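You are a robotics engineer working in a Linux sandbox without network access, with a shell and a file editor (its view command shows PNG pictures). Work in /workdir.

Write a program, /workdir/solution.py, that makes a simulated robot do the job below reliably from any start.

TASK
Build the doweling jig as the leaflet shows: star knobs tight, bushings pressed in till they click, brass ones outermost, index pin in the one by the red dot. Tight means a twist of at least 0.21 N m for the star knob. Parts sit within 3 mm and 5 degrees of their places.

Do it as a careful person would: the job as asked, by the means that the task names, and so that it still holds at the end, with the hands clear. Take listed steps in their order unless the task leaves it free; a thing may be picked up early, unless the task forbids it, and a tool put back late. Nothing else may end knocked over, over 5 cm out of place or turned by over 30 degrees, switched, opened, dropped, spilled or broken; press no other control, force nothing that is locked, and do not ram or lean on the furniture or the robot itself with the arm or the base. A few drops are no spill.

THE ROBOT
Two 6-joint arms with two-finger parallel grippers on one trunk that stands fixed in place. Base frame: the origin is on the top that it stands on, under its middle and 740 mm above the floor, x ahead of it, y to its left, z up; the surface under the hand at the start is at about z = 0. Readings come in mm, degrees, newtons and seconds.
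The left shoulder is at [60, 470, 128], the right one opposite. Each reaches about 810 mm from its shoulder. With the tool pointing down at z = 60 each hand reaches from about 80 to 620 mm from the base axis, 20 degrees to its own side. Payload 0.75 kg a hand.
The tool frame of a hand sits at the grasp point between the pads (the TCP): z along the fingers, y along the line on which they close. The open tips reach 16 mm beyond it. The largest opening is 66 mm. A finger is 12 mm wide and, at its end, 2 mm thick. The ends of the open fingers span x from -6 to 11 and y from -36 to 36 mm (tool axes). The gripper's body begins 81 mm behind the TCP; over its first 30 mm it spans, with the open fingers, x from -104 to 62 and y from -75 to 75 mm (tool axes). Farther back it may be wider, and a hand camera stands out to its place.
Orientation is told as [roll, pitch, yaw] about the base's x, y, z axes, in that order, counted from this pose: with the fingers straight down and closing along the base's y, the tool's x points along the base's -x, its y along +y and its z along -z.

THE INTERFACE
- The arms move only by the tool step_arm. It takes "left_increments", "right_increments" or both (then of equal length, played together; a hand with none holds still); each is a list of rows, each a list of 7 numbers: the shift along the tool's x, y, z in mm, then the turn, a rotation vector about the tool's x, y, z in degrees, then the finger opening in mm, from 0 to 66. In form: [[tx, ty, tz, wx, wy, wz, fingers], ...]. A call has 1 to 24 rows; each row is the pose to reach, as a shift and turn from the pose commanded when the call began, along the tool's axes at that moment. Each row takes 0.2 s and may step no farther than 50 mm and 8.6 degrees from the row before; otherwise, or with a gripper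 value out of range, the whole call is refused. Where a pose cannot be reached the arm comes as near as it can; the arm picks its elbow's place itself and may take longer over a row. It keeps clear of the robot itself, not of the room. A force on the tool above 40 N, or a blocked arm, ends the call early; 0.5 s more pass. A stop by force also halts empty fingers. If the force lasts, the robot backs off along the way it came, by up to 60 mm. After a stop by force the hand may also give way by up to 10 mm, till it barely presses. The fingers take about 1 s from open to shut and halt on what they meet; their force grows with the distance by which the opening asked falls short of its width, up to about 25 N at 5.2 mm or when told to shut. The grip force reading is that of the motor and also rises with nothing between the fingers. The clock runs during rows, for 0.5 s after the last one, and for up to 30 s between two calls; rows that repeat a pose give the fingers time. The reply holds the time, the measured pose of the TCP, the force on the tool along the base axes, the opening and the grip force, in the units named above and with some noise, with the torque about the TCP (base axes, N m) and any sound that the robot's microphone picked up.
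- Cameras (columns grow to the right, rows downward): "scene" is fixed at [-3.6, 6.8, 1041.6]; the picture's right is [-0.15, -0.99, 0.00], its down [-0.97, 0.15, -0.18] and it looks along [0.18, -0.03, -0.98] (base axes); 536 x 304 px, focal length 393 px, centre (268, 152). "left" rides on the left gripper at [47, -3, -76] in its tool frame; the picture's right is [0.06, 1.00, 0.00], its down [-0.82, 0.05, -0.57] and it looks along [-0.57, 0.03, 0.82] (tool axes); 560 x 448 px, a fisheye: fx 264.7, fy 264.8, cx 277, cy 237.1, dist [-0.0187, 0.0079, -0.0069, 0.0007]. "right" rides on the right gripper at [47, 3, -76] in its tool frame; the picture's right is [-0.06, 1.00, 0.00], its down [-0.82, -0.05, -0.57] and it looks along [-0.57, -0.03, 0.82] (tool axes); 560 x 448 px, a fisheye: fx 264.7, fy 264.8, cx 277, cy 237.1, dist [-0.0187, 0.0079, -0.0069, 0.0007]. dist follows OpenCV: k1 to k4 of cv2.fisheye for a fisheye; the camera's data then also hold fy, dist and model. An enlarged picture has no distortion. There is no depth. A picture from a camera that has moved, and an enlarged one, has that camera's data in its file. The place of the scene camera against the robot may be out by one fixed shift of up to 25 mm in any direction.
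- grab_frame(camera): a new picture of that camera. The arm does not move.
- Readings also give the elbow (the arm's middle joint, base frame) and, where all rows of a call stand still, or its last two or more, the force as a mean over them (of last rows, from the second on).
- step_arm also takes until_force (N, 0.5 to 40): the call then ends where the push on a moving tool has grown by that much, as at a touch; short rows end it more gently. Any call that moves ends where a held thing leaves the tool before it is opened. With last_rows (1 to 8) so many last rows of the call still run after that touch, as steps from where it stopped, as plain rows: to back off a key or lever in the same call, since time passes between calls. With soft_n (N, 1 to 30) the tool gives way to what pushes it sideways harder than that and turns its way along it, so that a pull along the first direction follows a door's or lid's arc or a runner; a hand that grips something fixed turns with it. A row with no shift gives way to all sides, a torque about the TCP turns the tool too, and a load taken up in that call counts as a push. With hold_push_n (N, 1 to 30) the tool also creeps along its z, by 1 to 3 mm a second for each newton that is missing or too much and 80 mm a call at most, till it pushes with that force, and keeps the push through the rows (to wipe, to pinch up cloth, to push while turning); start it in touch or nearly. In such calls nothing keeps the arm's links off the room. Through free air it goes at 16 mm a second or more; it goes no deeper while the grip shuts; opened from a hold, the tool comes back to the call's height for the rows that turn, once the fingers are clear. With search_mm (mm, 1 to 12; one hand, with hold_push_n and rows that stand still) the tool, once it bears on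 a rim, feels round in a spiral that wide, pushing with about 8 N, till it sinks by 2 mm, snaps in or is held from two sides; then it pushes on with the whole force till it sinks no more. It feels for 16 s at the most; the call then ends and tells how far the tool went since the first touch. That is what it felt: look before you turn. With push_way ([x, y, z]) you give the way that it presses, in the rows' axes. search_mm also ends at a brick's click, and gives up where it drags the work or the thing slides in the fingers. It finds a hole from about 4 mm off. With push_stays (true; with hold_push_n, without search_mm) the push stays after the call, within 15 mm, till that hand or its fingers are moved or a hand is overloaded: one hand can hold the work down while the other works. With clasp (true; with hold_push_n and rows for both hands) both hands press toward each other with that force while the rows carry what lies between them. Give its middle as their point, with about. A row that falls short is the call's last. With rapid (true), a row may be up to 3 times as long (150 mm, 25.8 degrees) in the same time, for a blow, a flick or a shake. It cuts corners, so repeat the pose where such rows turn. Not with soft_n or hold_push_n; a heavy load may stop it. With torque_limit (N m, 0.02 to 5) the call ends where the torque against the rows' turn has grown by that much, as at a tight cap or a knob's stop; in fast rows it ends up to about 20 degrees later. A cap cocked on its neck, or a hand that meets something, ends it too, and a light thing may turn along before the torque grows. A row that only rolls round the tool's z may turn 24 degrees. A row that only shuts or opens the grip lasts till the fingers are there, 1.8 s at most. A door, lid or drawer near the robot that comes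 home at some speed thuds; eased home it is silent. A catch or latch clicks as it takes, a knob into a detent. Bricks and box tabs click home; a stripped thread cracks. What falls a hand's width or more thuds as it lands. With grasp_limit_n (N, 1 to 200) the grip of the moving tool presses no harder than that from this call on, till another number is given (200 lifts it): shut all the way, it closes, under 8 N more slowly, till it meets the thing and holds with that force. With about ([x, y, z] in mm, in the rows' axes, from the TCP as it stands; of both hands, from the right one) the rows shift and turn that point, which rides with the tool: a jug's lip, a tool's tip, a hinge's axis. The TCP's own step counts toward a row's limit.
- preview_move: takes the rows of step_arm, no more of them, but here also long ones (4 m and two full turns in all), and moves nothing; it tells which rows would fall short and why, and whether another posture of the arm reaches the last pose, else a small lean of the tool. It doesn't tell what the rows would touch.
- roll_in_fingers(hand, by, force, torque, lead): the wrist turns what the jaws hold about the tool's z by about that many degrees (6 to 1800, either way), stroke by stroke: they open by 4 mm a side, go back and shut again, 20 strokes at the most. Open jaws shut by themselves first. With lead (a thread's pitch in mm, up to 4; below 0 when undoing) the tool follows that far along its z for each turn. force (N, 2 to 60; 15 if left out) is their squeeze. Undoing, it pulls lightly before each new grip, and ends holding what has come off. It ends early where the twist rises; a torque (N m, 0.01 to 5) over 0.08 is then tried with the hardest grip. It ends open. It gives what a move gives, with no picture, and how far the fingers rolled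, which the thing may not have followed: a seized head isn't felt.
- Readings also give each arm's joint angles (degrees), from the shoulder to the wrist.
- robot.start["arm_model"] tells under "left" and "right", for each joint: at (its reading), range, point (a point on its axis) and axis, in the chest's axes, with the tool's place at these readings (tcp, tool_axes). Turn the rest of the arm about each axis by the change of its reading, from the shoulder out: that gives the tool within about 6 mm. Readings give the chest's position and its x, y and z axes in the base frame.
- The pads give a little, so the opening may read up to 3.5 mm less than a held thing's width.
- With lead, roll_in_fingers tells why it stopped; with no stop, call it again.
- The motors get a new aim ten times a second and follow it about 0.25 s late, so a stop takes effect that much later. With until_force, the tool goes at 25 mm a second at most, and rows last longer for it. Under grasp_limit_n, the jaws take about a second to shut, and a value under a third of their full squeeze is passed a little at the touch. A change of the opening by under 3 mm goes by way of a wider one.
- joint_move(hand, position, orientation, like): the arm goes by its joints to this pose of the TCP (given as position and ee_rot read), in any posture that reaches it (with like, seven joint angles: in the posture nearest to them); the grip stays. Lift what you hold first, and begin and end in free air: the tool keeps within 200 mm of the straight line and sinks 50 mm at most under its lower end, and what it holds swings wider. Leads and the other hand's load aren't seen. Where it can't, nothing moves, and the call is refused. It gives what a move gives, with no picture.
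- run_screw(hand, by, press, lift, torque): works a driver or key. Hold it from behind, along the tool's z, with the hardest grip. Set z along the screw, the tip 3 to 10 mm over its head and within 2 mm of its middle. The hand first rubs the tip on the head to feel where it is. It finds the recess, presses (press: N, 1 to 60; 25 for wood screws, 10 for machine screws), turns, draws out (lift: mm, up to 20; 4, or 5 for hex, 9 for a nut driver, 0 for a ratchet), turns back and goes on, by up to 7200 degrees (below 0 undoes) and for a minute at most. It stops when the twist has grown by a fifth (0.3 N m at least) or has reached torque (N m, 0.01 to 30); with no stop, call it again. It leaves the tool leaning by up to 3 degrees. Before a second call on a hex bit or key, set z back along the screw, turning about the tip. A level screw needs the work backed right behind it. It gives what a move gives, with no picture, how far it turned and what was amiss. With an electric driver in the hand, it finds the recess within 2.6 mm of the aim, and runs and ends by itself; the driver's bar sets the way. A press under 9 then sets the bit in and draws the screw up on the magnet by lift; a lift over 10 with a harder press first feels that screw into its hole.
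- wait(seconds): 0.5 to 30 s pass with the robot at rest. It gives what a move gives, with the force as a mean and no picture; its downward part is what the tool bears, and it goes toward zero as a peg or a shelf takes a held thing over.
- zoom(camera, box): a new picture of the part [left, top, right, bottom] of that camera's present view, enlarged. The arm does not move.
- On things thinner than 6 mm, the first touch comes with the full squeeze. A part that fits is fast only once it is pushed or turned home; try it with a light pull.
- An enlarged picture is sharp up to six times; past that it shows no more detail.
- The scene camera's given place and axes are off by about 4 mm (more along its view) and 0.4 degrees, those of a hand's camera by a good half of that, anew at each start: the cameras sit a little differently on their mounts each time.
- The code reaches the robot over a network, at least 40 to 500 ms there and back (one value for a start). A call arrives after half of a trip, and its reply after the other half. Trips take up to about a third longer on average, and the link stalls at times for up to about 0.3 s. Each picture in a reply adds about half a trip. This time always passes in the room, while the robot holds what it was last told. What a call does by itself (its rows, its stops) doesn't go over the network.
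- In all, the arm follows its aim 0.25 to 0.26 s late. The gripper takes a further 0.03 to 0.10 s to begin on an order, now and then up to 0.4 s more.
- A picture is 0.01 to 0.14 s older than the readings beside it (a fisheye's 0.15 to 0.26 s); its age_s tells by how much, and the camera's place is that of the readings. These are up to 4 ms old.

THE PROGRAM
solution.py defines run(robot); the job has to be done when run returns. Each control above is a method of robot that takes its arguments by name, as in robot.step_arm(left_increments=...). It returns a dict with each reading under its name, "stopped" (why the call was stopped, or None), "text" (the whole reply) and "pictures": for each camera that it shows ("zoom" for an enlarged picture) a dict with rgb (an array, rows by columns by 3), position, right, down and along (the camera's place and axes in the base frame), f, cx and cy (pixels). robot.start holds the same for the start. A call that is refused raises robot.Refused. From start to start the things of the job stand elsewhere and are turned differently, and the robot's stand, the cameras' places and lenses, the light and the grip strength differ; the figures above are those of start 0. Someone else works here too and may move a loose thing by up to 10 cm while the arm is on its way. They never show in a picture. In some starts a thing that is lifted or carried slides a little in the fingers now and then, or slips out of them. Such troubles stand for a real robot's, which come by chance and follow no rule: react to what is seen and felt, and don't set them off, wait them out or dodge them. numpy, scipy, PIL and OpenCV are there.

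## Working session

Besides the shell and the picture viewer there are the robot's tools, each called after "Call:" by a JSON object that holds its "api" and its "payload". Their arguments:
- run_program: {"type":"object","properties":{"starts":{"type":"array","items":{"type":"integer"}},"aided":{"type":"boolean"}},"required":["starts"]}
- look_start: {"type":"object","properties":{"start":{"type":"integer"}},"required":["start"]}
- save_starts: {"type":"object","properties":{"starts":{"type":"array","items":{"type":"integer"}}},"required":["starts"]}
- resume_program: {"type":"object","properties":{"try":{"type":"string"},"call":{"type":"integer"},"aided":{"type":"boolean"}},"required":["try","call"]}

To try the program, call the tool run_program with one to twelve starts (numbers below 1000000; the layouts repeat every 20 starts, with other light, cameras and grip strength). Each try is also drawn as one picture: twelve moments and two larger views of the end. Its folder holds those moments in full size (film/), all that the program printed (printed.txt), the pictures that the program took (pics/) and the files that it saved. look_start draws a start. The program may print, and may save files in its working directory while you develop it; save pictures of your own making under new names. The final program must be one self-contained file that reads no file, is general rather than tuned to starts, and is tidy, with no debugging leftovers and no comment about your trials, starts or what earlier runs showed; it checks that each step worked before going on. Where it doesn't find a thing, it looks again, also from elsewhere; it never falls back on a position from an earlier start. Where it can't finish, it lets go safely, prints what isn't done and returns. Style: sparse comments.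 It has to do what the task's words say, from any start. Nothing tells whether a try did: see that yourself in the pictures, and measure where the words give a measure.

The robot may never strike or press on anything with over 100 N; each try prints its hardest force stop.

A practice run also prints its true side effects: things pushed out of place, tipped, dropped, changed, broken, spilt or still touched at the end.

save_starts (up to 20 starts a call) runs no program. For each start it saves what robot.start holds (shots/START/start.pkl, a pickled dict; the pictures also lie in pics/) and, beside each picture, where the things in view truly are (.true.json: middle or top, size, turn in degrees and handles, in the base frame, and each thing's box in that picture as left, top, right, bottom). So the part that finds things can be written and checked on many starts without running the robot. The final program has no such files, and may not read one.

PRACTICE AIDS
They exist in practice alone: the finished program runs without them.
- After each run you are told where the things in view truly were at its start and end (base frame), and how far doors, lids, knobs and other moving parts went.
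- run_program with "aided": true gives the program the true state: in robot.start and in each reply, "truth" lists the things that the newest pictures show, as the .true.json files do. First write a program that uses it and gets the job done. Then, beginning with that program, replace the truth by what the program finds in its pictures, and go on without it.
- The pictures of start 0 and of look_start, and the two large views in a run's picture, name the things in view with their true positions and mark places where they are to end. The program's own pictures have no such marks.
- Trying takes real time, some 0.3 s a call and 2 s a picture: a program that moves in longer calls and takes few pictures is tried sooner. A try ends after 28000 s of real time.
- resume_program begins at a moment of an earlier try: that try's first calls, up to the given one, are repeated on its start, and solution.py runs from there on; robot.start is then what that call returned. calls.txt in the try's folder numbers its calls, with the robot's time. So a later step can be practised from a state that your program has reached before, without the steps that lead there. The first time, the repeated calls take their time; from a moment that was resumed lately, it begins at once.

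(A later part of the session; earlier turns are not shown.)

Call:
{"api": "run_program", "payload": {"starts": [198,199,200,201,202,203,204,205]}}

```text
start 198: the program ran to its end; ended at 844 s after 429 calls; force stops 0; side effects: none; picture: runs/034_start198/film.png
truly, at the start (base frame, mm): beech jig fence middle [259.0, -19.0, 26.0], turned -117.0 degrees; drilled jig plate middle [274.0, 311.0, 15.0], turned -73.0 degrees; index pin middle [322.0, -179.0, 24.0], turned 81.0 degrees; thick washer middle [140.0, 305.0, 24.0], turned -90.0 degrees; thick washer middle [140.0, 255.0, 24.0], turned -90.0 degrees; brass drill bushing middle [238.0, -197.0, 35.0], turned -90.0 degrees; steel drill bushing middle [186.0, -197.0, 35.0], turned -90.0 degrees; steel drill bushing middle [185.0, -347.0, 35.0], turned -90.0 degrees; steel drill bushing middle [238.0, -247.0, 35.0], turned -90.0 degrees; steel drill bushing middle [186.0, -297.0, 35.0], turned -90.0 degrees; brass drill bushing middle [186.0, -247.0, 35.0], turned -90.0 degrees; star knob middle [4.0, -187.0, 12.0], turned -19.0 degrees; star knob middle [105.0, -336.0, 12.0], turned -82.0 degrees; leaflet middle [489.0, 9.0, 133.0], turned -85.0 degrees; bushing block middle [212.0, -272.0, 18.0], turned -90.0 degrees
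truly, at the end (base frame, mm): beech jig fence middle [230.0, -46.0, 26.0], turned -163.0 degrees; drilled jig plate middle [233.0, -57.0, 36.0], turned 17.0 degrees; index pin middle [161.0, -96.0, 44.0], turned 156.0 degrees; thick washer middle [127.0, -77.0, 44.0], turned -111.0 degrees; thick washer middle [333.0, -15.0, 44.0], turned -80.0 degrees; brass drill bushing middle [162.0, -96.0, 41.0], turned -33.0 degrees; steel drill bushing middle [192.0, -87.0, 41.0], turned -80.0 degrees; steel drill bushing middle [223.0, -77.0, 41.0], turned -73.0 degrees; steel drill bushing middle [284.0, -59.0, 41.0], turned -93.0 degrees; steel drill bushing middle [253.0, -68.0, 41.0], turned -93.0 degrees; brass drill bushing middle [315.0, -49.0, 41.0], turned -93.0 degrees; star knob middle [334.0, -15.0, 58.0], turned 149.0 degrees; star knob middle [127.0, -78.0, 58.0], turned 112.0 degrees; bushing block middle [213.0, -271.0, 18.0], turned -91.0 degrees
#428 The jig is built.
#429 sim 844 s real 1264 s cpu 50 s

start 199: the program ran to its end; ended at 820 s after 420 calls; force stops 0; side effects: none; picture: runs/034_start199/film.png
truly, at the start (base frame, mm): beech jig fence middle [410.0, 108.0, 26.0], turned -90.0 degrees; drilled jig plate middle [324.0, 325.0, 16.0], turned -90.0 degrees; index pin middle [381.0, -352.0, 24.0], turned -96.0 degrees; thick washer middle [240.0, 305.0, 24.0], turned -90.0 degrees; thick washer middle [240.0, 255.0, 24.0], turned -90.0 degrees; brass drill bushing middle [326.0, -231.0, 35.0], turned -90.0 degrees; steel drill bushing middle [274.0, -231.0, 35.0], turned -90.0 degrees; steel drill bushing middle [274.0, -381.0, 35.0], turned -90.0 degrees; steel drill bushing middle [326.0, -281.0, 35.0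], turned -90.0 degrees; steel drill bushing middle [274.0, -331.0, 35.0], turned -90.0 degrees; brass drill bushing middle [274.0, -281.0, 35.0], turned -90.0 degrees; star knob middle [184.0, -64.0, 12.0], turned -102.0 degrees; star knob middle [142.0, -232.0, 12.0], turned -137.0 degrees; leaflet middle [589.0, 129.0, 133.0], turned -82.0 degrees; bushing block middle [300.0, -306.0, 18.0], turned -90.0 degrees
truly, at the end (base frame, mm): beech jig fence middle [234.0, 21.0, 26.0], turned -22.0 degrees; drilled jig plate middle [230.0, 10.0, 36.0], turned -22.0 degrees; index pin middle [150.0, 24.0, 44.0], turned -19.0 degrees; thick washer middle [134.0, 60.0, 44.0], turned -118.0 degrees; thick washer middle [334.0, -19.0, 44.0], turned -97.0 degrees; brass drill bushing middle [150.0, 24.0, 41.0], turned -52.0 degrees; steel drill bushing middle [239.0, -11.0, 41.0], turned -67.0 degrees; steel drill bushing middle [180.0, 12.0, 41.0], turned -29.0 degrees; steel drill bushing middle [269.0, -23.0, 41.0], turned -44.0 degrees; steel drill bushing middle [209.0, 1.0, 41.0], turned -47.0 degrees; brass drill bushing middle [299.0, -35.0, 41.0], turned -82.0 degrees; star knob middle [134.0, 61.0, 58.0], turned 128.0 degrees; star knob middle [334.0, -19.0, 58.0], turned 87.0 degrees; bushing block middle [299.0, -307.0, 18.0], turned -90.0 degrees; small primed panel middle [320.0, 750.0, 78.0], turned -90.0 degrees; small primed panel middle [389.0, 750.0, 78.0], turned -90.0 degrees
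#304 Trying again: the right arm stopped in row 7 (right hand): the held thing left the tool; the commanded pose is now the measured one.
#419 The jig is built.
#420 sim 820 s real 1251 s cpu 52 s

start 200: the program ran to its end; ended at 864 s after 397 calls; force stops 0; side effects: none; picture: runs/034_start200/film.png
truly, at the start (base frame, mm): beech jig fence middle [263.0, 62.0, 26.0], turned -167.0 degrees; drilled jig plate middle [339.0, 330.0, 14.0], turned 75.0 degrees; index pin middle [330.0, -181.0, 24.0], turned 144.0 degrees; thick washer middle [190.0, 255.0, 24.0], turned -90.0 degrees; thick washer middle [190.0, 205.0, 24.0], turned -90.0 degrees; brass drill bushing middle [239.0, -205.0, 35.0], turned -89.0 degrees; steel drill bushing middle [187.0, -205.0, 35.0], turned -89.0 degrees; steel drill bushing middle [189.0, -355.0, 35.0], turned -89.0 degrees; steel drill bushing middle [240.0, -255.0, 35.0], turned -89.0 degrees; steel drill bushing middle [189.0, -305.0, 35.0], turned -89.0 degrees; brass drill bushing middle [188.0, -255.0, 35.0], turned -89.0 degrees; star knob middle [91.0, -52.0, 12.0], turned 47.0 degrees; star knob middle [7.0, -277.0, 12.0], turned -88.0 degrees; bushing block middle [214.0, -280.0, 18.0], turned -89.0 degrees; leaflet middle [540.0, 86.0, 133.0], turned -98.0 degrees
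truly, at the end (base frame, mm): beech jig fence middle [235.0, -69.0, 26.0], turned 18.0 degrees; drilled jig plate middle [238.0, -80.0, 36.0], turned 18.0 degrees; index pin middle [168.0, -121.0, 44.0], turned -138.0 degrees; thick washer middle [133.0, -104.0, 44.0], turned 173.0 degrees; thick washer middle [337.0, -35.0, 44.0], turned 161.0 degrees; brass drill bushing middle [168.0, -121.0, 41.0], turned -36.0 degrees; steel drill bushing middle [259.0, -91.0, 41.0], turned -96.0 degrees; steel drill bushing middle [228.0, -101.0, 41.0], turned -72.0 degrees; steel drill bushing middle [289.0, -81.0, 41.0], turned -72.0 degrees; steel drill bushing middle [198.0, -111.0, 41.0], turned -72.0 degrees; brass drill bushing middle [320.0, -71.0, 41.0], turned -94.0 degrees; star knob middle [133.0, -103.0, 58.0], turned 47.0 degrees; star knob middle [338.0, -35.0, 58.0], turned 84.0 degrees; bushing block middle [214.0, -278.0, 18.0], turned -89.0 degrees; small primed panel middle [340.0, 700.0, 78.0], turned -90.0 degrees; small primed panel middle [270.0, 700.0, 78.0], turned -90.0 degrees
#396 The jig is built.
#397 sim 864 s real 1301 s cpu 47 s

start 201: the program ran to its end; ended at 951 s after 446 calls; force stops 0; side effects: none; picture: runs/034_start201/film.png
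truly, at the start (base frame, mm): beech jig fence middle [224.0, 8.0, 26.0], turned -134.0 degrees; drilled jig plate middle [246.0, 460.0, 13.0], turned -87.0 degrees; index pin middle [348.0, -311.0, 29.0], turned -109.0 degrees; thick washer middle [140.0, 305.0, 24.0], turned -90.0 degrees; thick washer middle [140.0, 255.0, 24.0], turned -90.0 degrees; brass drill bushing middle [381.0, -217.0, 35.0], turned -109.0 degrees; steel drill bushing middle [332.0, -200.0, 35.0], turned -109.0 degrees; steel drill bushing middle [282.0, -341.0, 35.0], turned -109.0 degrees; steel drill bushing middle [365.0, -264.0, 35.0], turned -109.0 degrees; steel drill bushing middle [299.0, -294.0, 35.0], turned -109.0 degrees; brass drill bushing middle [315.0, -247.0, 35.0], turned -109.0 degrees; star knob middle [194.0, -163.0, 12.0], turned -126.0 degrees; star knob middle [57.0, -155.0, 12.0], turned -31.0 degrees; bushing block middle [332.0, -279.0, 18.0], turned -109.0 degrees; leaflet middle [488.0, 96.0, 133.0], turned -97.0 degrees
truly, at the end (base frame, mm): beech jig fence middle [211.0, -62.0, 26.0], turned -161.0 degrees; drilled jig plate middle [215.0, -72.0, 36.0], turned 19.0 degrees; index pin middle [144.0, -114.0, 44.0], turned -11.0 degrees; thick washer middle [109.0, -97.0, 44.0], turned 115.0 degrees; thick washer middle [313.0, -27.0, 44.0], turned -103.0 degrees; brass drill bushing middle [144.0, -114.0, 41.0], turned -35.0 degrees; steel drill bushing middle [175.0, -103.0, 41.0], turned -82.0 degrees; steel drill bushing middle [235.0, -83.0, 41.0], turned -71.0 degrees; steel drill bushing middle [266.0, -73.0, 41.0], turned -91.0 degrees; steel drill bushing middle [205.0, -93.0, 41.0], turned -97.0 degrees; brass drill bushing middle [296.0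, -62.0, 41.0], turned -96.0 degrees; star knob middle [109.0, -97.0, 58.0], turned 21.0 degrees; star knob middle [313.0, -27.0, 58.0], turned -150.0 degrees; bushing block middle [332.0, -279.0, 18.0], turned -109.0 degrees; leaflet middle [488.0, 96.0, 133.0], turned -97.0 degrees; small primed panel middle [290.0, 750.0, 78.0], turned -90.0 degrees
#445 The jig is built.
#446 sim 950 s real 1369 s cpu 49 s

start 202: the program ran to its end; ended at 2444 s after 1053 calls; force stops 0; side effects: none; picture: runs/034_start202/film.png
truly, at the start (base frame, mm): beech jig fence middle [272.0, 52.0, 26.0], turned -90.0 degrees; drilled jig plate middle [365.0, 222.0, 14.0], turned -100.0 degrees; index pin middle [434.0, -247.0, 24.0], turned 72.0 degrees; thick washer middle [240.0, 305.0, 24.0], turned -90.0 degrees; thick washer middle [240.0, 255.0, 24.0], turned -90.0 degrees; brass drill bushing middle [302.0, -167.0, 35.0], turned -88.0 degrees; steel drill bushing middle [250.0, -169.0, 35.0], turned -88.0 degrees; steel drill bushing middle [256.0, -319.0, 35.0], turned -88.0 degrees; steel drill bushing middle [304.0, -217.0, 35.0], turned -88.0 degrees; steel drill bushing middle [254.0, -269.0, 35.0], turned -88.0 degrees; brass drill bushing middle [252.0, -219.0, 35.0], turned -88.0 degrees; star knob middle [190.0, -95.0, 12.0], turned -148.0 degrees; star knob middle [50.0, -180.0, 12.0], turned -82.0 degrees; bushing block middle [279.0, -243.0, 18.0], turned -88.0 degrees; leaflet middle [560.0, 102.0, 133.0], turned -88.0 degrees
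truly, at the end (base frame, mm): beech jig fence middle [245.0, 30.0, 26.0], turned -20.0 degrees; drilled jig plate middle [241.0, 19.0, 36.0], turned 160.0 degrees; index pin middle [434.0, -247.0, 24.0], turned 72.0 degrees; thick washer middle [240.0, 305.0, 24.0], turned -92.0 degrees; thick washer middle [250.0, 259.0, 21.0], turned -42.0 degrees; brass drill bushing middle [302.0, -167.0, 35.0], turned -88.0 degrees; steel drill bushing middle [250.0, -169.0, 35.0], turned -88.0 degrees; steel drill bushing middle [256.0, -319.0, 35.0], turned -88.0 degrees; steel drill bushing middle [304.0, -217.0, 35.0], turned -88.0 degrees; steel drill bushing middle [254.0, -269.0, 35.0], turned -88.0 degrees; brass drill bushing middle [252.0, -219.0, 35.0], turned -88.0 degrees; star knob middle [190.0, -95.0, 12.0], turned -148.0 degrees; star knob middle [50.0, -180.0, 12.0], turned -82.0 degrees; bushing block middle [279.0, -243.0, 18.0], turned -88.0 degrees; leaflet middle [563.0, 102.0, 133.0], turned -88.0 degrees
#60 Trying again: the plate is not where it was.
#79 Trying again: the plate has slid in the fingers.
#83 Trying again: the left arm stopped in row 10 (left hand): the held thing left the tool; the commanded pose is now the measured one.
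#104 Trying again: the left arm stopped in row 5 (left hand): the held thing left the tool; the commanded pose is now the measured one.
#126 Trying again: the plate has slid in the fingers.
#129 Trying again: the left arm stopped in row 17 (left hand): the held thing left the tool; the commanded pose is now the measured one.
#157 Trying again: the washer is not where it was.
#285 Trying again: the washer is nowhere to be seen.
#420 Trying again: the washer is nowhere to be seen.
#545 Trying again: the washer is nowhere to be seen.
#670 Trying again: the washer is nowhere to be seen.
#800 Trying again: the washer is nowhere to be seen.
#924 Trying again: the right arm stopped in row 7 (right hand): the arm was blocked (upper arm on something outside); the commanded pose is now the measured one.
#1051 Stopped: the washer is nowhere to be seen. Not done: washer, washer, star knob, star knob, steel bushing, steel bushing, steel bushing, steel bushing, brass bushing, brass bushing, index pin.
#1053 sim 2444 s real 3316 s cpu 877 s

start 203: the program ran to its end; ended at 902 s after 390 calls; force stops 0; side effects: none; picture: runs/034_start203/film.png
truly, at the start (base frame, mm): beech jig fence middle [365.0, -60.0, 26.0], turned -118.0 degrees; drilled jig plate middle [215.0, 305.0, 13.0], turned 168.0 degrees; index pin middle [408.0, -249.0, 24.0], turned -15.0 degrees; thick washer middle [240.0, 205.0, 24.0], turned -90.0 degrees; thick washer middle [240.0, 155.0, 24.0], turned -90.0 degrees; brass drill bushing middle [304.0, -296.0, 35.0], turned -83.0 degrees; steel drill bushing middle [253.0, -303.0, 35.0], turned -83.0 degrees; steel drill bushing middle [272.0, -452.0, 35.0], turned -83.0 degrees; steel drill bushing middle [311.0,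 -346.0, 35.0], turned -83.0 degrees; steel drill bushing middle [266.0, -402.0, 35.0], turned -83.0 degrees; brass drill bushing middle [259.0, -353.0, 35.0], turned -83.0 degrees; star knob middle [197.0, -183.0, 12.0], turned -149.0 degrees; star knob middle [113.0, -275.0, 12.0], turned 84.0 degrees; bushing block middle [288.0, -374.0, 18.0], turned -83.0 degrees; small primed panel middle [389.0, 650.0, 78.0], turned -90.0 degrees; small primed panel middle [320.0, 650.0, 78.0], turned -90.0 degrees
truly, at the end (base frame, mm): beech jig fence middle [250.0, -51.0, 26.0], turned -162.0 degrees; drilled jig plate middle [253.0, -62.0, 36.0], turned 18.0 degrees; index pin middle [183.0, -102.0, 44.0], turned 73.0 degrees; thick washer middle [147.0, -85.0, 44.0], turned -170.0 degrees; thick washer middle [352.0, -18.0, 44.0], turned 175.0 degrees; brass drill bushing middle [182.0, -102.0, 41.0], turned -95.0 degrees; steel drill bushing middle [274.0, -73.0, 41.0], turned -48.0 degrees; steel drill bushing middle [213.0, -92.0, 41.0], turned -27.0 degrees; steel drill bushing middle [304.0, -63.0, 41.0], turned -49.0 degrees; steel drill bushing middle [243.0, -82.0, 41.0], turned -52.0 degrees; brass drill bushing middle [335.0, -53.0, 41.0], turned -50.0 degrees; star knob middle [353.0, -17.0, 58.0], turned 89.0 degrees; star knob middle [148.0, -85.0, 58.0], turned -15.0 degrees; bushing block middle [289.0, -375.0, 18.0], turned -83.0 degrees; small primed panel middle [320.0, 650.0, 78.0], turned -90.0 degrees; small primed panel middle [389.0, 650.0, 78.0], turned -90.0 degrees
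#389 The jig is built.
#390 sim 902 s real 1267 s cpu 55 s

start 204: the program ran to its end; ended at 378 s after 164 calls; force stops 7, the hardest at 46 N; side effects: none; picture: runs/034_start204/film.png
truly, at the start (base frame, mm): beech jig fence middle [191.0, 17.0, 26.0], turned -112.0 degrees; drilled jig plate middle [287.0, 370.0, 13.0], turned -77.0 degrees; index pin middle [328.0, -264.0, 24.0], turned -19.0 degrees; thick washer middle [140.0, 305.0, 24.0], turned -90.0 degrees; thick washer middle [140.0, 255.0, 24.0], turned -90.0 degrees; brass drill bushing middle [240.0, -160.0, 35.0], turned -89.0 degrees; steel drill bushing middle [188.0, -160.0, 35.0], turned -89.0 degrees; steel drill bushing middle [189.0, -310.0, 35.0], turned -89.0 degrees; steel drill bushing middle [240.0, -210.0, 35.0], turned -89.0 degrees; steel drill bushing middle [189.0, -260.0, 35.0], turned -89.0 degrees; brass drill bushing middle [188.0, -210.0, 35.0], turned -89.0 degrees; star knob middle [65.0, -129.0, 12.0], turned -166.0 degrees; star knob middle [92.0, -262.0, 12.0], turned -144.0 degrees; leaflet middle [448.0, -4.0, 133.0], turned -95.0 degrees; bushing block middle [214.0, -235.0, 18.0], turned -89.0 degrees
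truly, at the end (base frame, mm): beech jig fence middle [191.0, 17.0, 26.0], turned -112.0 degrees; drilled jig plate middle [287.0, 370.0, 13.0], turned -77.0 degrees; index pin middle [328.0, -264.0, 24.0], turned -19.0 degrees; thick washer middle [140.0, 305.0, 24.0], turned -90.0 degrees; thick washer middle [140.0, 255.0, 24.0], turned -90.0 degrees; brass drill bushing middle [238.0, -160.0, 35.0], turned -89.0 degrees; steel drill bushing middle [186.0, -161.0, 35.0], turned -89.0 degrees; steel drill bushing middle [189.0, -311.0, 35.0], turned -89.0 degrees; steel drill bushing middle [239.0, -210.0, 35.0], turned -89.0 degrees; steel drill bushing middle [188.0, -261.0, 35.0], turned -89.0 degrees; brass drill bushing middle [187.0, -211.0, 35.0], turned -89.0 degrees; star knob middle [65.0, -129.0, 12.0], turned -166.0 degrees; star knob middle [92.0, -262.0, 12.0], turned -144.0 degrees; bushing block middle [213.0, -235.0, 18.0], turned -89.0 degrees; leaflet middle [352.0, 123.0, 52.0], turned -118.0 degrees; small primed panel middle [290.0, 750.0, 78.0], turned -90.0 degrees
#77 Trying again: the right arm stopped in row 8 (right hand): the arm was blocked (upper arm on something outside); the commanded pose is now the measured one.
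#102 Trying again: the left arm stopped in row 16 (left hand): the force on the tool passed its limit at 40 N (the readings are from after the stop); the commanded pose is now the measured one.
#134 Trying again: the right arm stopped in row 10 (right hand): the arm was blocked; the commanded pose is now the measured one.
#143 Trying again: the fingers did not get round the fence.
#148 Trying again: the left arm stopped in row 6 (left hand): the force on the tool passed its limit at 45 N (the readings are from after the stop); the commanded pose is now the measured one.
#153 Trying again: the left arm stopped in row 6 (left hand): the force on the tool passed its limit at 45 N (the readings are from after the stop); the commanded pose is now the measured one.
#158 Trying again: the left arm stopped in row 6 (left hand): the force on the tool passed its limit at 46 N (the readings are from after the stop); the commanded pose is now the measured one.
#163 Stopped: the left arm stopped in row 6 (left hand): the force on the tool passed its limit at 43 N (the readings are from after the stop); the commanded pose is now the measured one. Not done: fence, plate, washer, washer, star knob, star knob, steel bushing, steel bushing, steel bushing, steel bushing, brass bushing, brass bushing, index pin.
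#164 sim 378 s real 535 s cpu 53 s

start 205: the program ran to its end; ended at 1329 s after 563 calls; force stops 0; side effects: none; picture: runs/034_start205/film.png
truly, at the start (base frame, mm): beech jig fence middle [231.0, 58.0, 26.0], turned -124.0 degrees; drilled jig plate middle [230.0, 376.0, 16.0], turned 75.0 degrees; index pin middle [321.0, -201.0, 24.0], turned -150.0 degrees; thick washer middle [140.0, 305.0, 24.0], turned -90.0 degrees; thick washer middle [140.0, 255.0, 24.0], turned -90.0 degrees; brass drill bushing middle [243.0, -171.0, 35.0], turned -93.0 degrees; steel drill bushing middle [191.0, -169.0, 35.0], turned -93.0 degrees; steel drill bushing middle [183.0, -318.0, 35.0], turned -93.0 degrees; steel drill bushing middle [240.0, -221.0, 35.0], turned -93.0 degrees; steel drill bushing middle [186.0, -269.0, 35.0], turned -93.0 degrees; brass drill bushing middle [188.0, -219.0, 35.0], turned -93.0 degrees; star knob middle [104.0, -121.0, 12.0], turned 19.0 degrees; star knob middle [3.0, -192.0, 12.0], turned 54.0 degrees; leaflet middle [457.0, 87.0, 133.0], turned -95.0 degrees; bushing block middle [213.0, -245.0, 18.0], turned -93.0 degrees
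truly, at the end (base frame, mm): beech jig fence middle [204.0, 12.0, 26.0], turned -32.0 degrees; drilled jig plate middle [198.0, 3.0, 36.0], turned -32.0 degrees; index pin middle [121.0, 32.0, 44.0], turned -104.0 degrees; thick washer middle [112.0, 69.0, 44.0], turned -113.0 degrees; thick washer middle [295.0, -45.0, 44.0], turned 154.0 degrees; brass drill bushing middle [122.0, 32.0, 41.0], turned -68.0 degrees; steel drill bushing middle [203.0, -19.0, 41.0], turned -85.0 degrees; steel drill bushing middle [149.0, 15.0, 41.0], turned -83.0 degrees; steel drill bushing middle [230.0, -36.0, 41.0], turned -82.0 degrees; steel drill bushing middle [176.0, -2.0, 41.0], turned -82.0 degrees; brass drill bushing middle [257.0, -53.0, 41.0], turned -113.0 degrees; star knob middle [296.0, -45.0, 58.0], turned -89.0 degrees; star knob middle [112.0, 70.0, 58.0], turned -145.0 degrees; bushing block middle [213.0, -244.0, 18.0], turned -93.0 degrees; small primed panel middle [289.0, 750.0, 78.0], turned -90.0 degrees; small primed panel middle [220.0, 750.0, 78.0], turned -90.0 degrees
#60 Trying again: the fence sits badly in the fingers.
#170 Trying again: the star knob has slid in the fingers.
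#264 Trying again: no hand can take the star knob to its place.
#352 Trying again: the star knob is not where it was.
#562 The jig is built.
#563 sim 1329 s real 2003 s cpu 242 s
```

```bash
cd /workdir; cut -c1-220 runs/034_start204/detail.txt | sed -n 1,140p
```

```text
 == step 0 survey call 0 t 0
  #5 trial bushing block q0.99 n99 s3 b33
  #5 trial fence q0.98 n69 s1 b8
  #7 match bushing block ok  q1.00 n80 s14 b19 [16.2 15.3  2.6]
  #7 match fence ok  q0.89 n75 s2 b9 [ 1. -0. -1.]
  #9 match bushing block ok  q1.00 n39 s0 b11 [0.7 0.6 0.2]
  #9 match fence ok  q0.94 n98 s0 b15 [0.5 0.  0.1]
  #11 match bushing block ok  q0.94 n50 s1 b4 [0.5 0.5 0.1]
  #11 match fence ok  q1.00 n80 s5 b7 [0.5 0.1 0. ]
  #13 match bushing block ok  q1.00 n66 s0 b22 [-0.   0.3  0.2]
  #13 match fence BAD q0.84 n98 s0 b13 [0. 0. 0.]
  #17 trial plate q0.66 n144 s1 b20
  #17 trial plate q0.86 n148 s5 b39
  #19 match bushing block ok  q0.95 n62 s13 b18 [-22.7  -8.4  14.8]
  #19 match fence ok  q0.97 n101 s1 b13 [-0.5 -0.8 -1. ]
  #19 trial plate q0.90 n104 s7 b26
  #19 trial plate q0.71 n93 s8 b15
  #19 trial plate q0.64 n104 s1 b16
  #19 trial plate q0.64 n91 s5 b14
  #19 trial plate q0.92 n104 s5 b26
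  #19 trial plate q0.66 n108 s0 b21
  #19 trial plate q0.67 n88 s20 b10
  #19 trial plate q0.73 n93 s5 b16
  #19 trial plate q0.79 n115 s6 b23
  #19 trial plate q0.72 n99 s9 b18
  #21 match bushing block ok  q1.00 n18 s2 b4 [ 3.9 -3.5  2.3]
  #21 match fence ok  q1.00 n54 s8 b4 [-2.3  3.5  0.6]
  #21 match plate ok  q0.98 n168 s2 b49 [-0.9  1.9 -1. ]
  #23 match bushing block ok  q1.00 n53 s1 b21 [0.1 0.9 1. ]
  #23 match fence BAD q0.77 n69 s1 b4 [0. 0. 0.]
  #23 match plate ok  q0.87 n22 s2 b8 [1.6 0.2 0.1]
  #25 match bushing block ok  q0.98 n36 s0 b8 [-0.2 -0.5  0.6]
  #25 match fence ok  q0.98 n73 s0 b4 [ 0.4 -0.3  0.2]
  #27 match bushing block ok  q1.00 n35 s1 b13 [-0.3 -0.1  0.8]
  #27 match fence ok  q0.99 n97 s2 b9 [ 0.3 -0.2 -0.1]
  #27 match plate ok  q0.97 n142 s0 b38 [ 0.2 -0.2 -0.2]
  #27 match bushing block ok  q1.00 n35 s1 b13 [-0.4  0.3  0. ]
  #27 match fence ok  q0.99 n97 s1 b10 [ 0.3 -0.3 -0.1]
  #27 match plate ok  q0.97 n142 s0 b38 [ 0.1 -0.1 -0.1]
  #25 match bushing block ok  q0.98 n36 s0 b8 [-0.   0.1 -0.2]
  #25 match fence ok  q0.98 n73 s0 b4 [ 0.3 -0.1  0.2]
  #23 match bushing block ok  q1.00 n53 s1 b21 [-0.1  0.2  0.4]
  #23 match fence BAD q0.77 n68 s0 b4 [0. 0. 0.]
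  #23 match plate ok  q0.91 n22 s1 b9 [ 0.3  0.3 -0. ]
  #21 match bushing block ok  q1.00 n17 s2 b4 [-0.8 -0.2  1.4]
  #21 match fence ok  q0.92 n53 s1 b3 [-0.1  0.1 -0.1]
  #21 match plate ok  q0.98 n168 s1 b49 [ 0.   0.3 -0.2]
  #19 match bushing block ok  q0.85 n62 s2 b18 [ 0.2  0.2 -0.6]
  #19 match fence ok  q0.96 n101 s1 b13 [ 0.1 -0.3 -0.3]
  #19 match plate ok  q0.93 n102 s1 b27 [ 0.  -0.1  0.1]
  #17 match plate ok  q0.87 n148 s1 b39 [-0.4 -0.2 -0.1]
  #13 match bushing block ok  q1.00 n66 s0 b22 [ 0.  -0.1  0.3]
  #13 match fence BAD q0.85 n98 s1 b13 [0. 0. 0.]
  #11 match bushing block ok  q0.94 n50 s0 b4 [-0.3  0.3 -0.3]
  #11 match fence ok  q1.00 n80 s3 b7 [ 0.1  0.4 -0.2]
  #9 match bushing block ok  q1.00 n39 s0 b11 [ 0.2 -0.2  0.1]
  #9 match fence ok  q0.90 n98 s1 b14 [-0.   0.3  0.2]
  #9 match plate ok  q0.94 n57 s3 b7 [0.2 0.2 2.4]
  #7 match bushing block ok  q1.00 n80 s4 b19 [ 0.2 -0.2  0.2]
  #7 match fence ok  q0.85 n75 s0 b9 [ 0.1 -0.  -0.4]
  #7 match plate BAD q0.82 n22 s1 b4 [0. 0. 0.]
  #5 match bushing block ok  q0.99 n99 s1 b33 [-0.3 -0.1 -0. ]
  #5 match fence ok  q0.96 n69 s0 b8 [-0.1  0.   0.1]
  #5 match plate ok  q0.91 n45 s1 b3 [ 0.1 -0.1 -0.7]
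  #3 match bushing block BAD q0.81 n44 s3 b14 [0. 0. 0.]
  #29 trial washer stand q1.00 n122 s3 b25
  #29 trial washer q0.76 n71 s2 b25
  #29 trial washer q0.89 n74 s1 b30
  #33 match bushing block ok  q1.00 n96 s0 b32 [0.1 0.4 0.2]
  #34 match bushing block ok  q1.00 n126 s1 b39 [-0.   0.1 -0. ]
  #34 trial bushing q0.28 n44 s4 b5
  #34 trial bushing q0.89 n44 s0 b18
  #34 trial bushing q0.40 n44 s8 b5
  #34 trial bushing q0.86 n42 s0 b17
  #34 trial bushing q0.73 n44 s0 b14
  #34 trial bushing q0.88 n42 s0 b17
  #34 trial bushing q0.89 n44 s0 b17
  #34 trial bushing q0.77 n44 s0 b16
   pockets [0.0, 0.89, 0.4, 0.86, 0.73, 0.88, 0.89, 0.77] [0.0, 0.0, 0.12, 0.0, 0.03, 0.0, 0.29, 0.0] [0.0, 0.07, 0.17, 0.04, 0.1, 0.31, 0.43, 0.07]
  #36 match bushing block ok  q1.00 n92 s0 b30 [ 0.1 -0.  -0. ]
  #37 match bushing block ok  q1.00 n78 s1 b23 [ 0.1  0.1 -0.1]
  #37 trial bushing q0.36 n39 s0 b5
  #37 trial bushing q0.82 n38 s0 b14
  #37 trial bushing q0.36 n39 s3 b6
  #37 trial bushing q0.77 n40 s0 b14
  #37 trial bushing q0.80 n39 s0 b13
  #37 trial bushing q0.84 n39 s0 b14
  #37 trial bushing q0.89 n37 s0 b13
  #37 trial bushing q0.89 n37 s0 b13
   pockets [0.0, 0.89, 0.4, 0.86, 0.8, 0.88, 0.89, 0.89] [0.0, 0.0, 0.12, 0.0, 0.03, 0.1, 0.29, 0.0] [0.0, 0.07, 0.17, 0.04, 0.1, 0.38, 0.46, 0.07]
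  #39 trial index pin q0.95 n51 s0 b22
  #41 trial star knob q0.86 n173 s8 b72
  #41 trial star knob q0.85 n173 s13 b71
  #41 trial star knob q0.85 n173 s4 b71
  #44 trial star knob q0.28 n69 s4 b7
  #44 trial star knob q0.28 n64 s4 b8
  #44 trial star knob q0.28 n60 s5 b7
  #46 trial star knob none
  #46 trial star knob none
  #46 trial star knob none
  #48 trial star knob q0.24 n156 s2 b17
  #48 trial star knob q0.25 n146 s2 b15
  #48 trial star knob q0.17 n137 s7 b10
  #51 trial star knob q0.28 n129 s5 b16
  #51 trial star knob q0.24 n129 s1 b12
  #51 trial star knob q0.23 n138 s3 b13
  #54 trial star knob q0.09 n101 s7 b3
  #54 trial star knob q0.16 n123 s12 b5
  #54 trial star knob q0.16 n68 s11 b2
  found [('bushing', [220, -234, 36]), ('fence', [196, 18, 30]), ('plate', [292, 371, 20]), ('washer ', [145, 281, 10]), ('index p', [334, -262, 47]), ('washer', [145, 255, 26]), ('washer', [145, 306, 26]), ('star kn', [
 == step 1 lay_fence call 54 t 127
  #60 trial star knob q0.23 n189 s3 b18
  #60 trial star knob q0.24 n184 s6 b16
  #60 trial star knob q0.22 n192 s8 b15
  #62 trial star knob q0.18 n119 s13 b9
  #62 trial star knob q0.14 n121 s9 b5
  #62 trial star knob q0.15 n125 s9 b8
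  #64 trial star knob q0.19 n120 s3 b9
  #64 trial star knob q0.17 n131 s3 b9
  #64 trial star knob q0.15 n127 s2 b7
  #66 trial star knob q0.17 n137 s13 b8
  #66 trial star knob q0.15 n169 s0 b10
  #66 trial star knob q0.19 n108 s11 b2
  #69 trial star knob q0.29 n133 s4 b16
  #69 trial star knob q0.27 n177 s4 b23
  #69 trial star knob q0.35 n116 s7 b14
  #73 trial star knob q0.26 n146 s4 b17
  #73 trial star knob q0.24 n132 s2 b14
  #73 trial star knob q0.24 n154 s9 b18
  #77 step_arm: hardest press of base, trunk or arm so far: 39 N
  #77 step_arm STOP: stopped in row 8 (right hand): the arm was blocked (upper arm on something outside); the commanded pose is now the measu
Trying again: the right arm stopped in row 8 (right hand): the arm was blocked (upper arm on something outside); the commanded pose is now the measured one.
  #78 wait: hardest press of base, trunk or arm so far: 39 N
  #79 step_arm: hardest press of base, trunk or arm so far: 39 N
  #80 step_arm: hardest press of base, trunk or arm so far: 39 N
  #82 step_arm: hardest press of base, trunk or arm so far: 39 N
  #83 step_arm: hardest press of base, trunk or arm so far: 39 N
  #84 trial star knob q0.31 n127 s4 b17
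  #84 trial star knob q0.21 n131 s6 b7
  #84 trial star knob q0.37 n125 s5 b17
```

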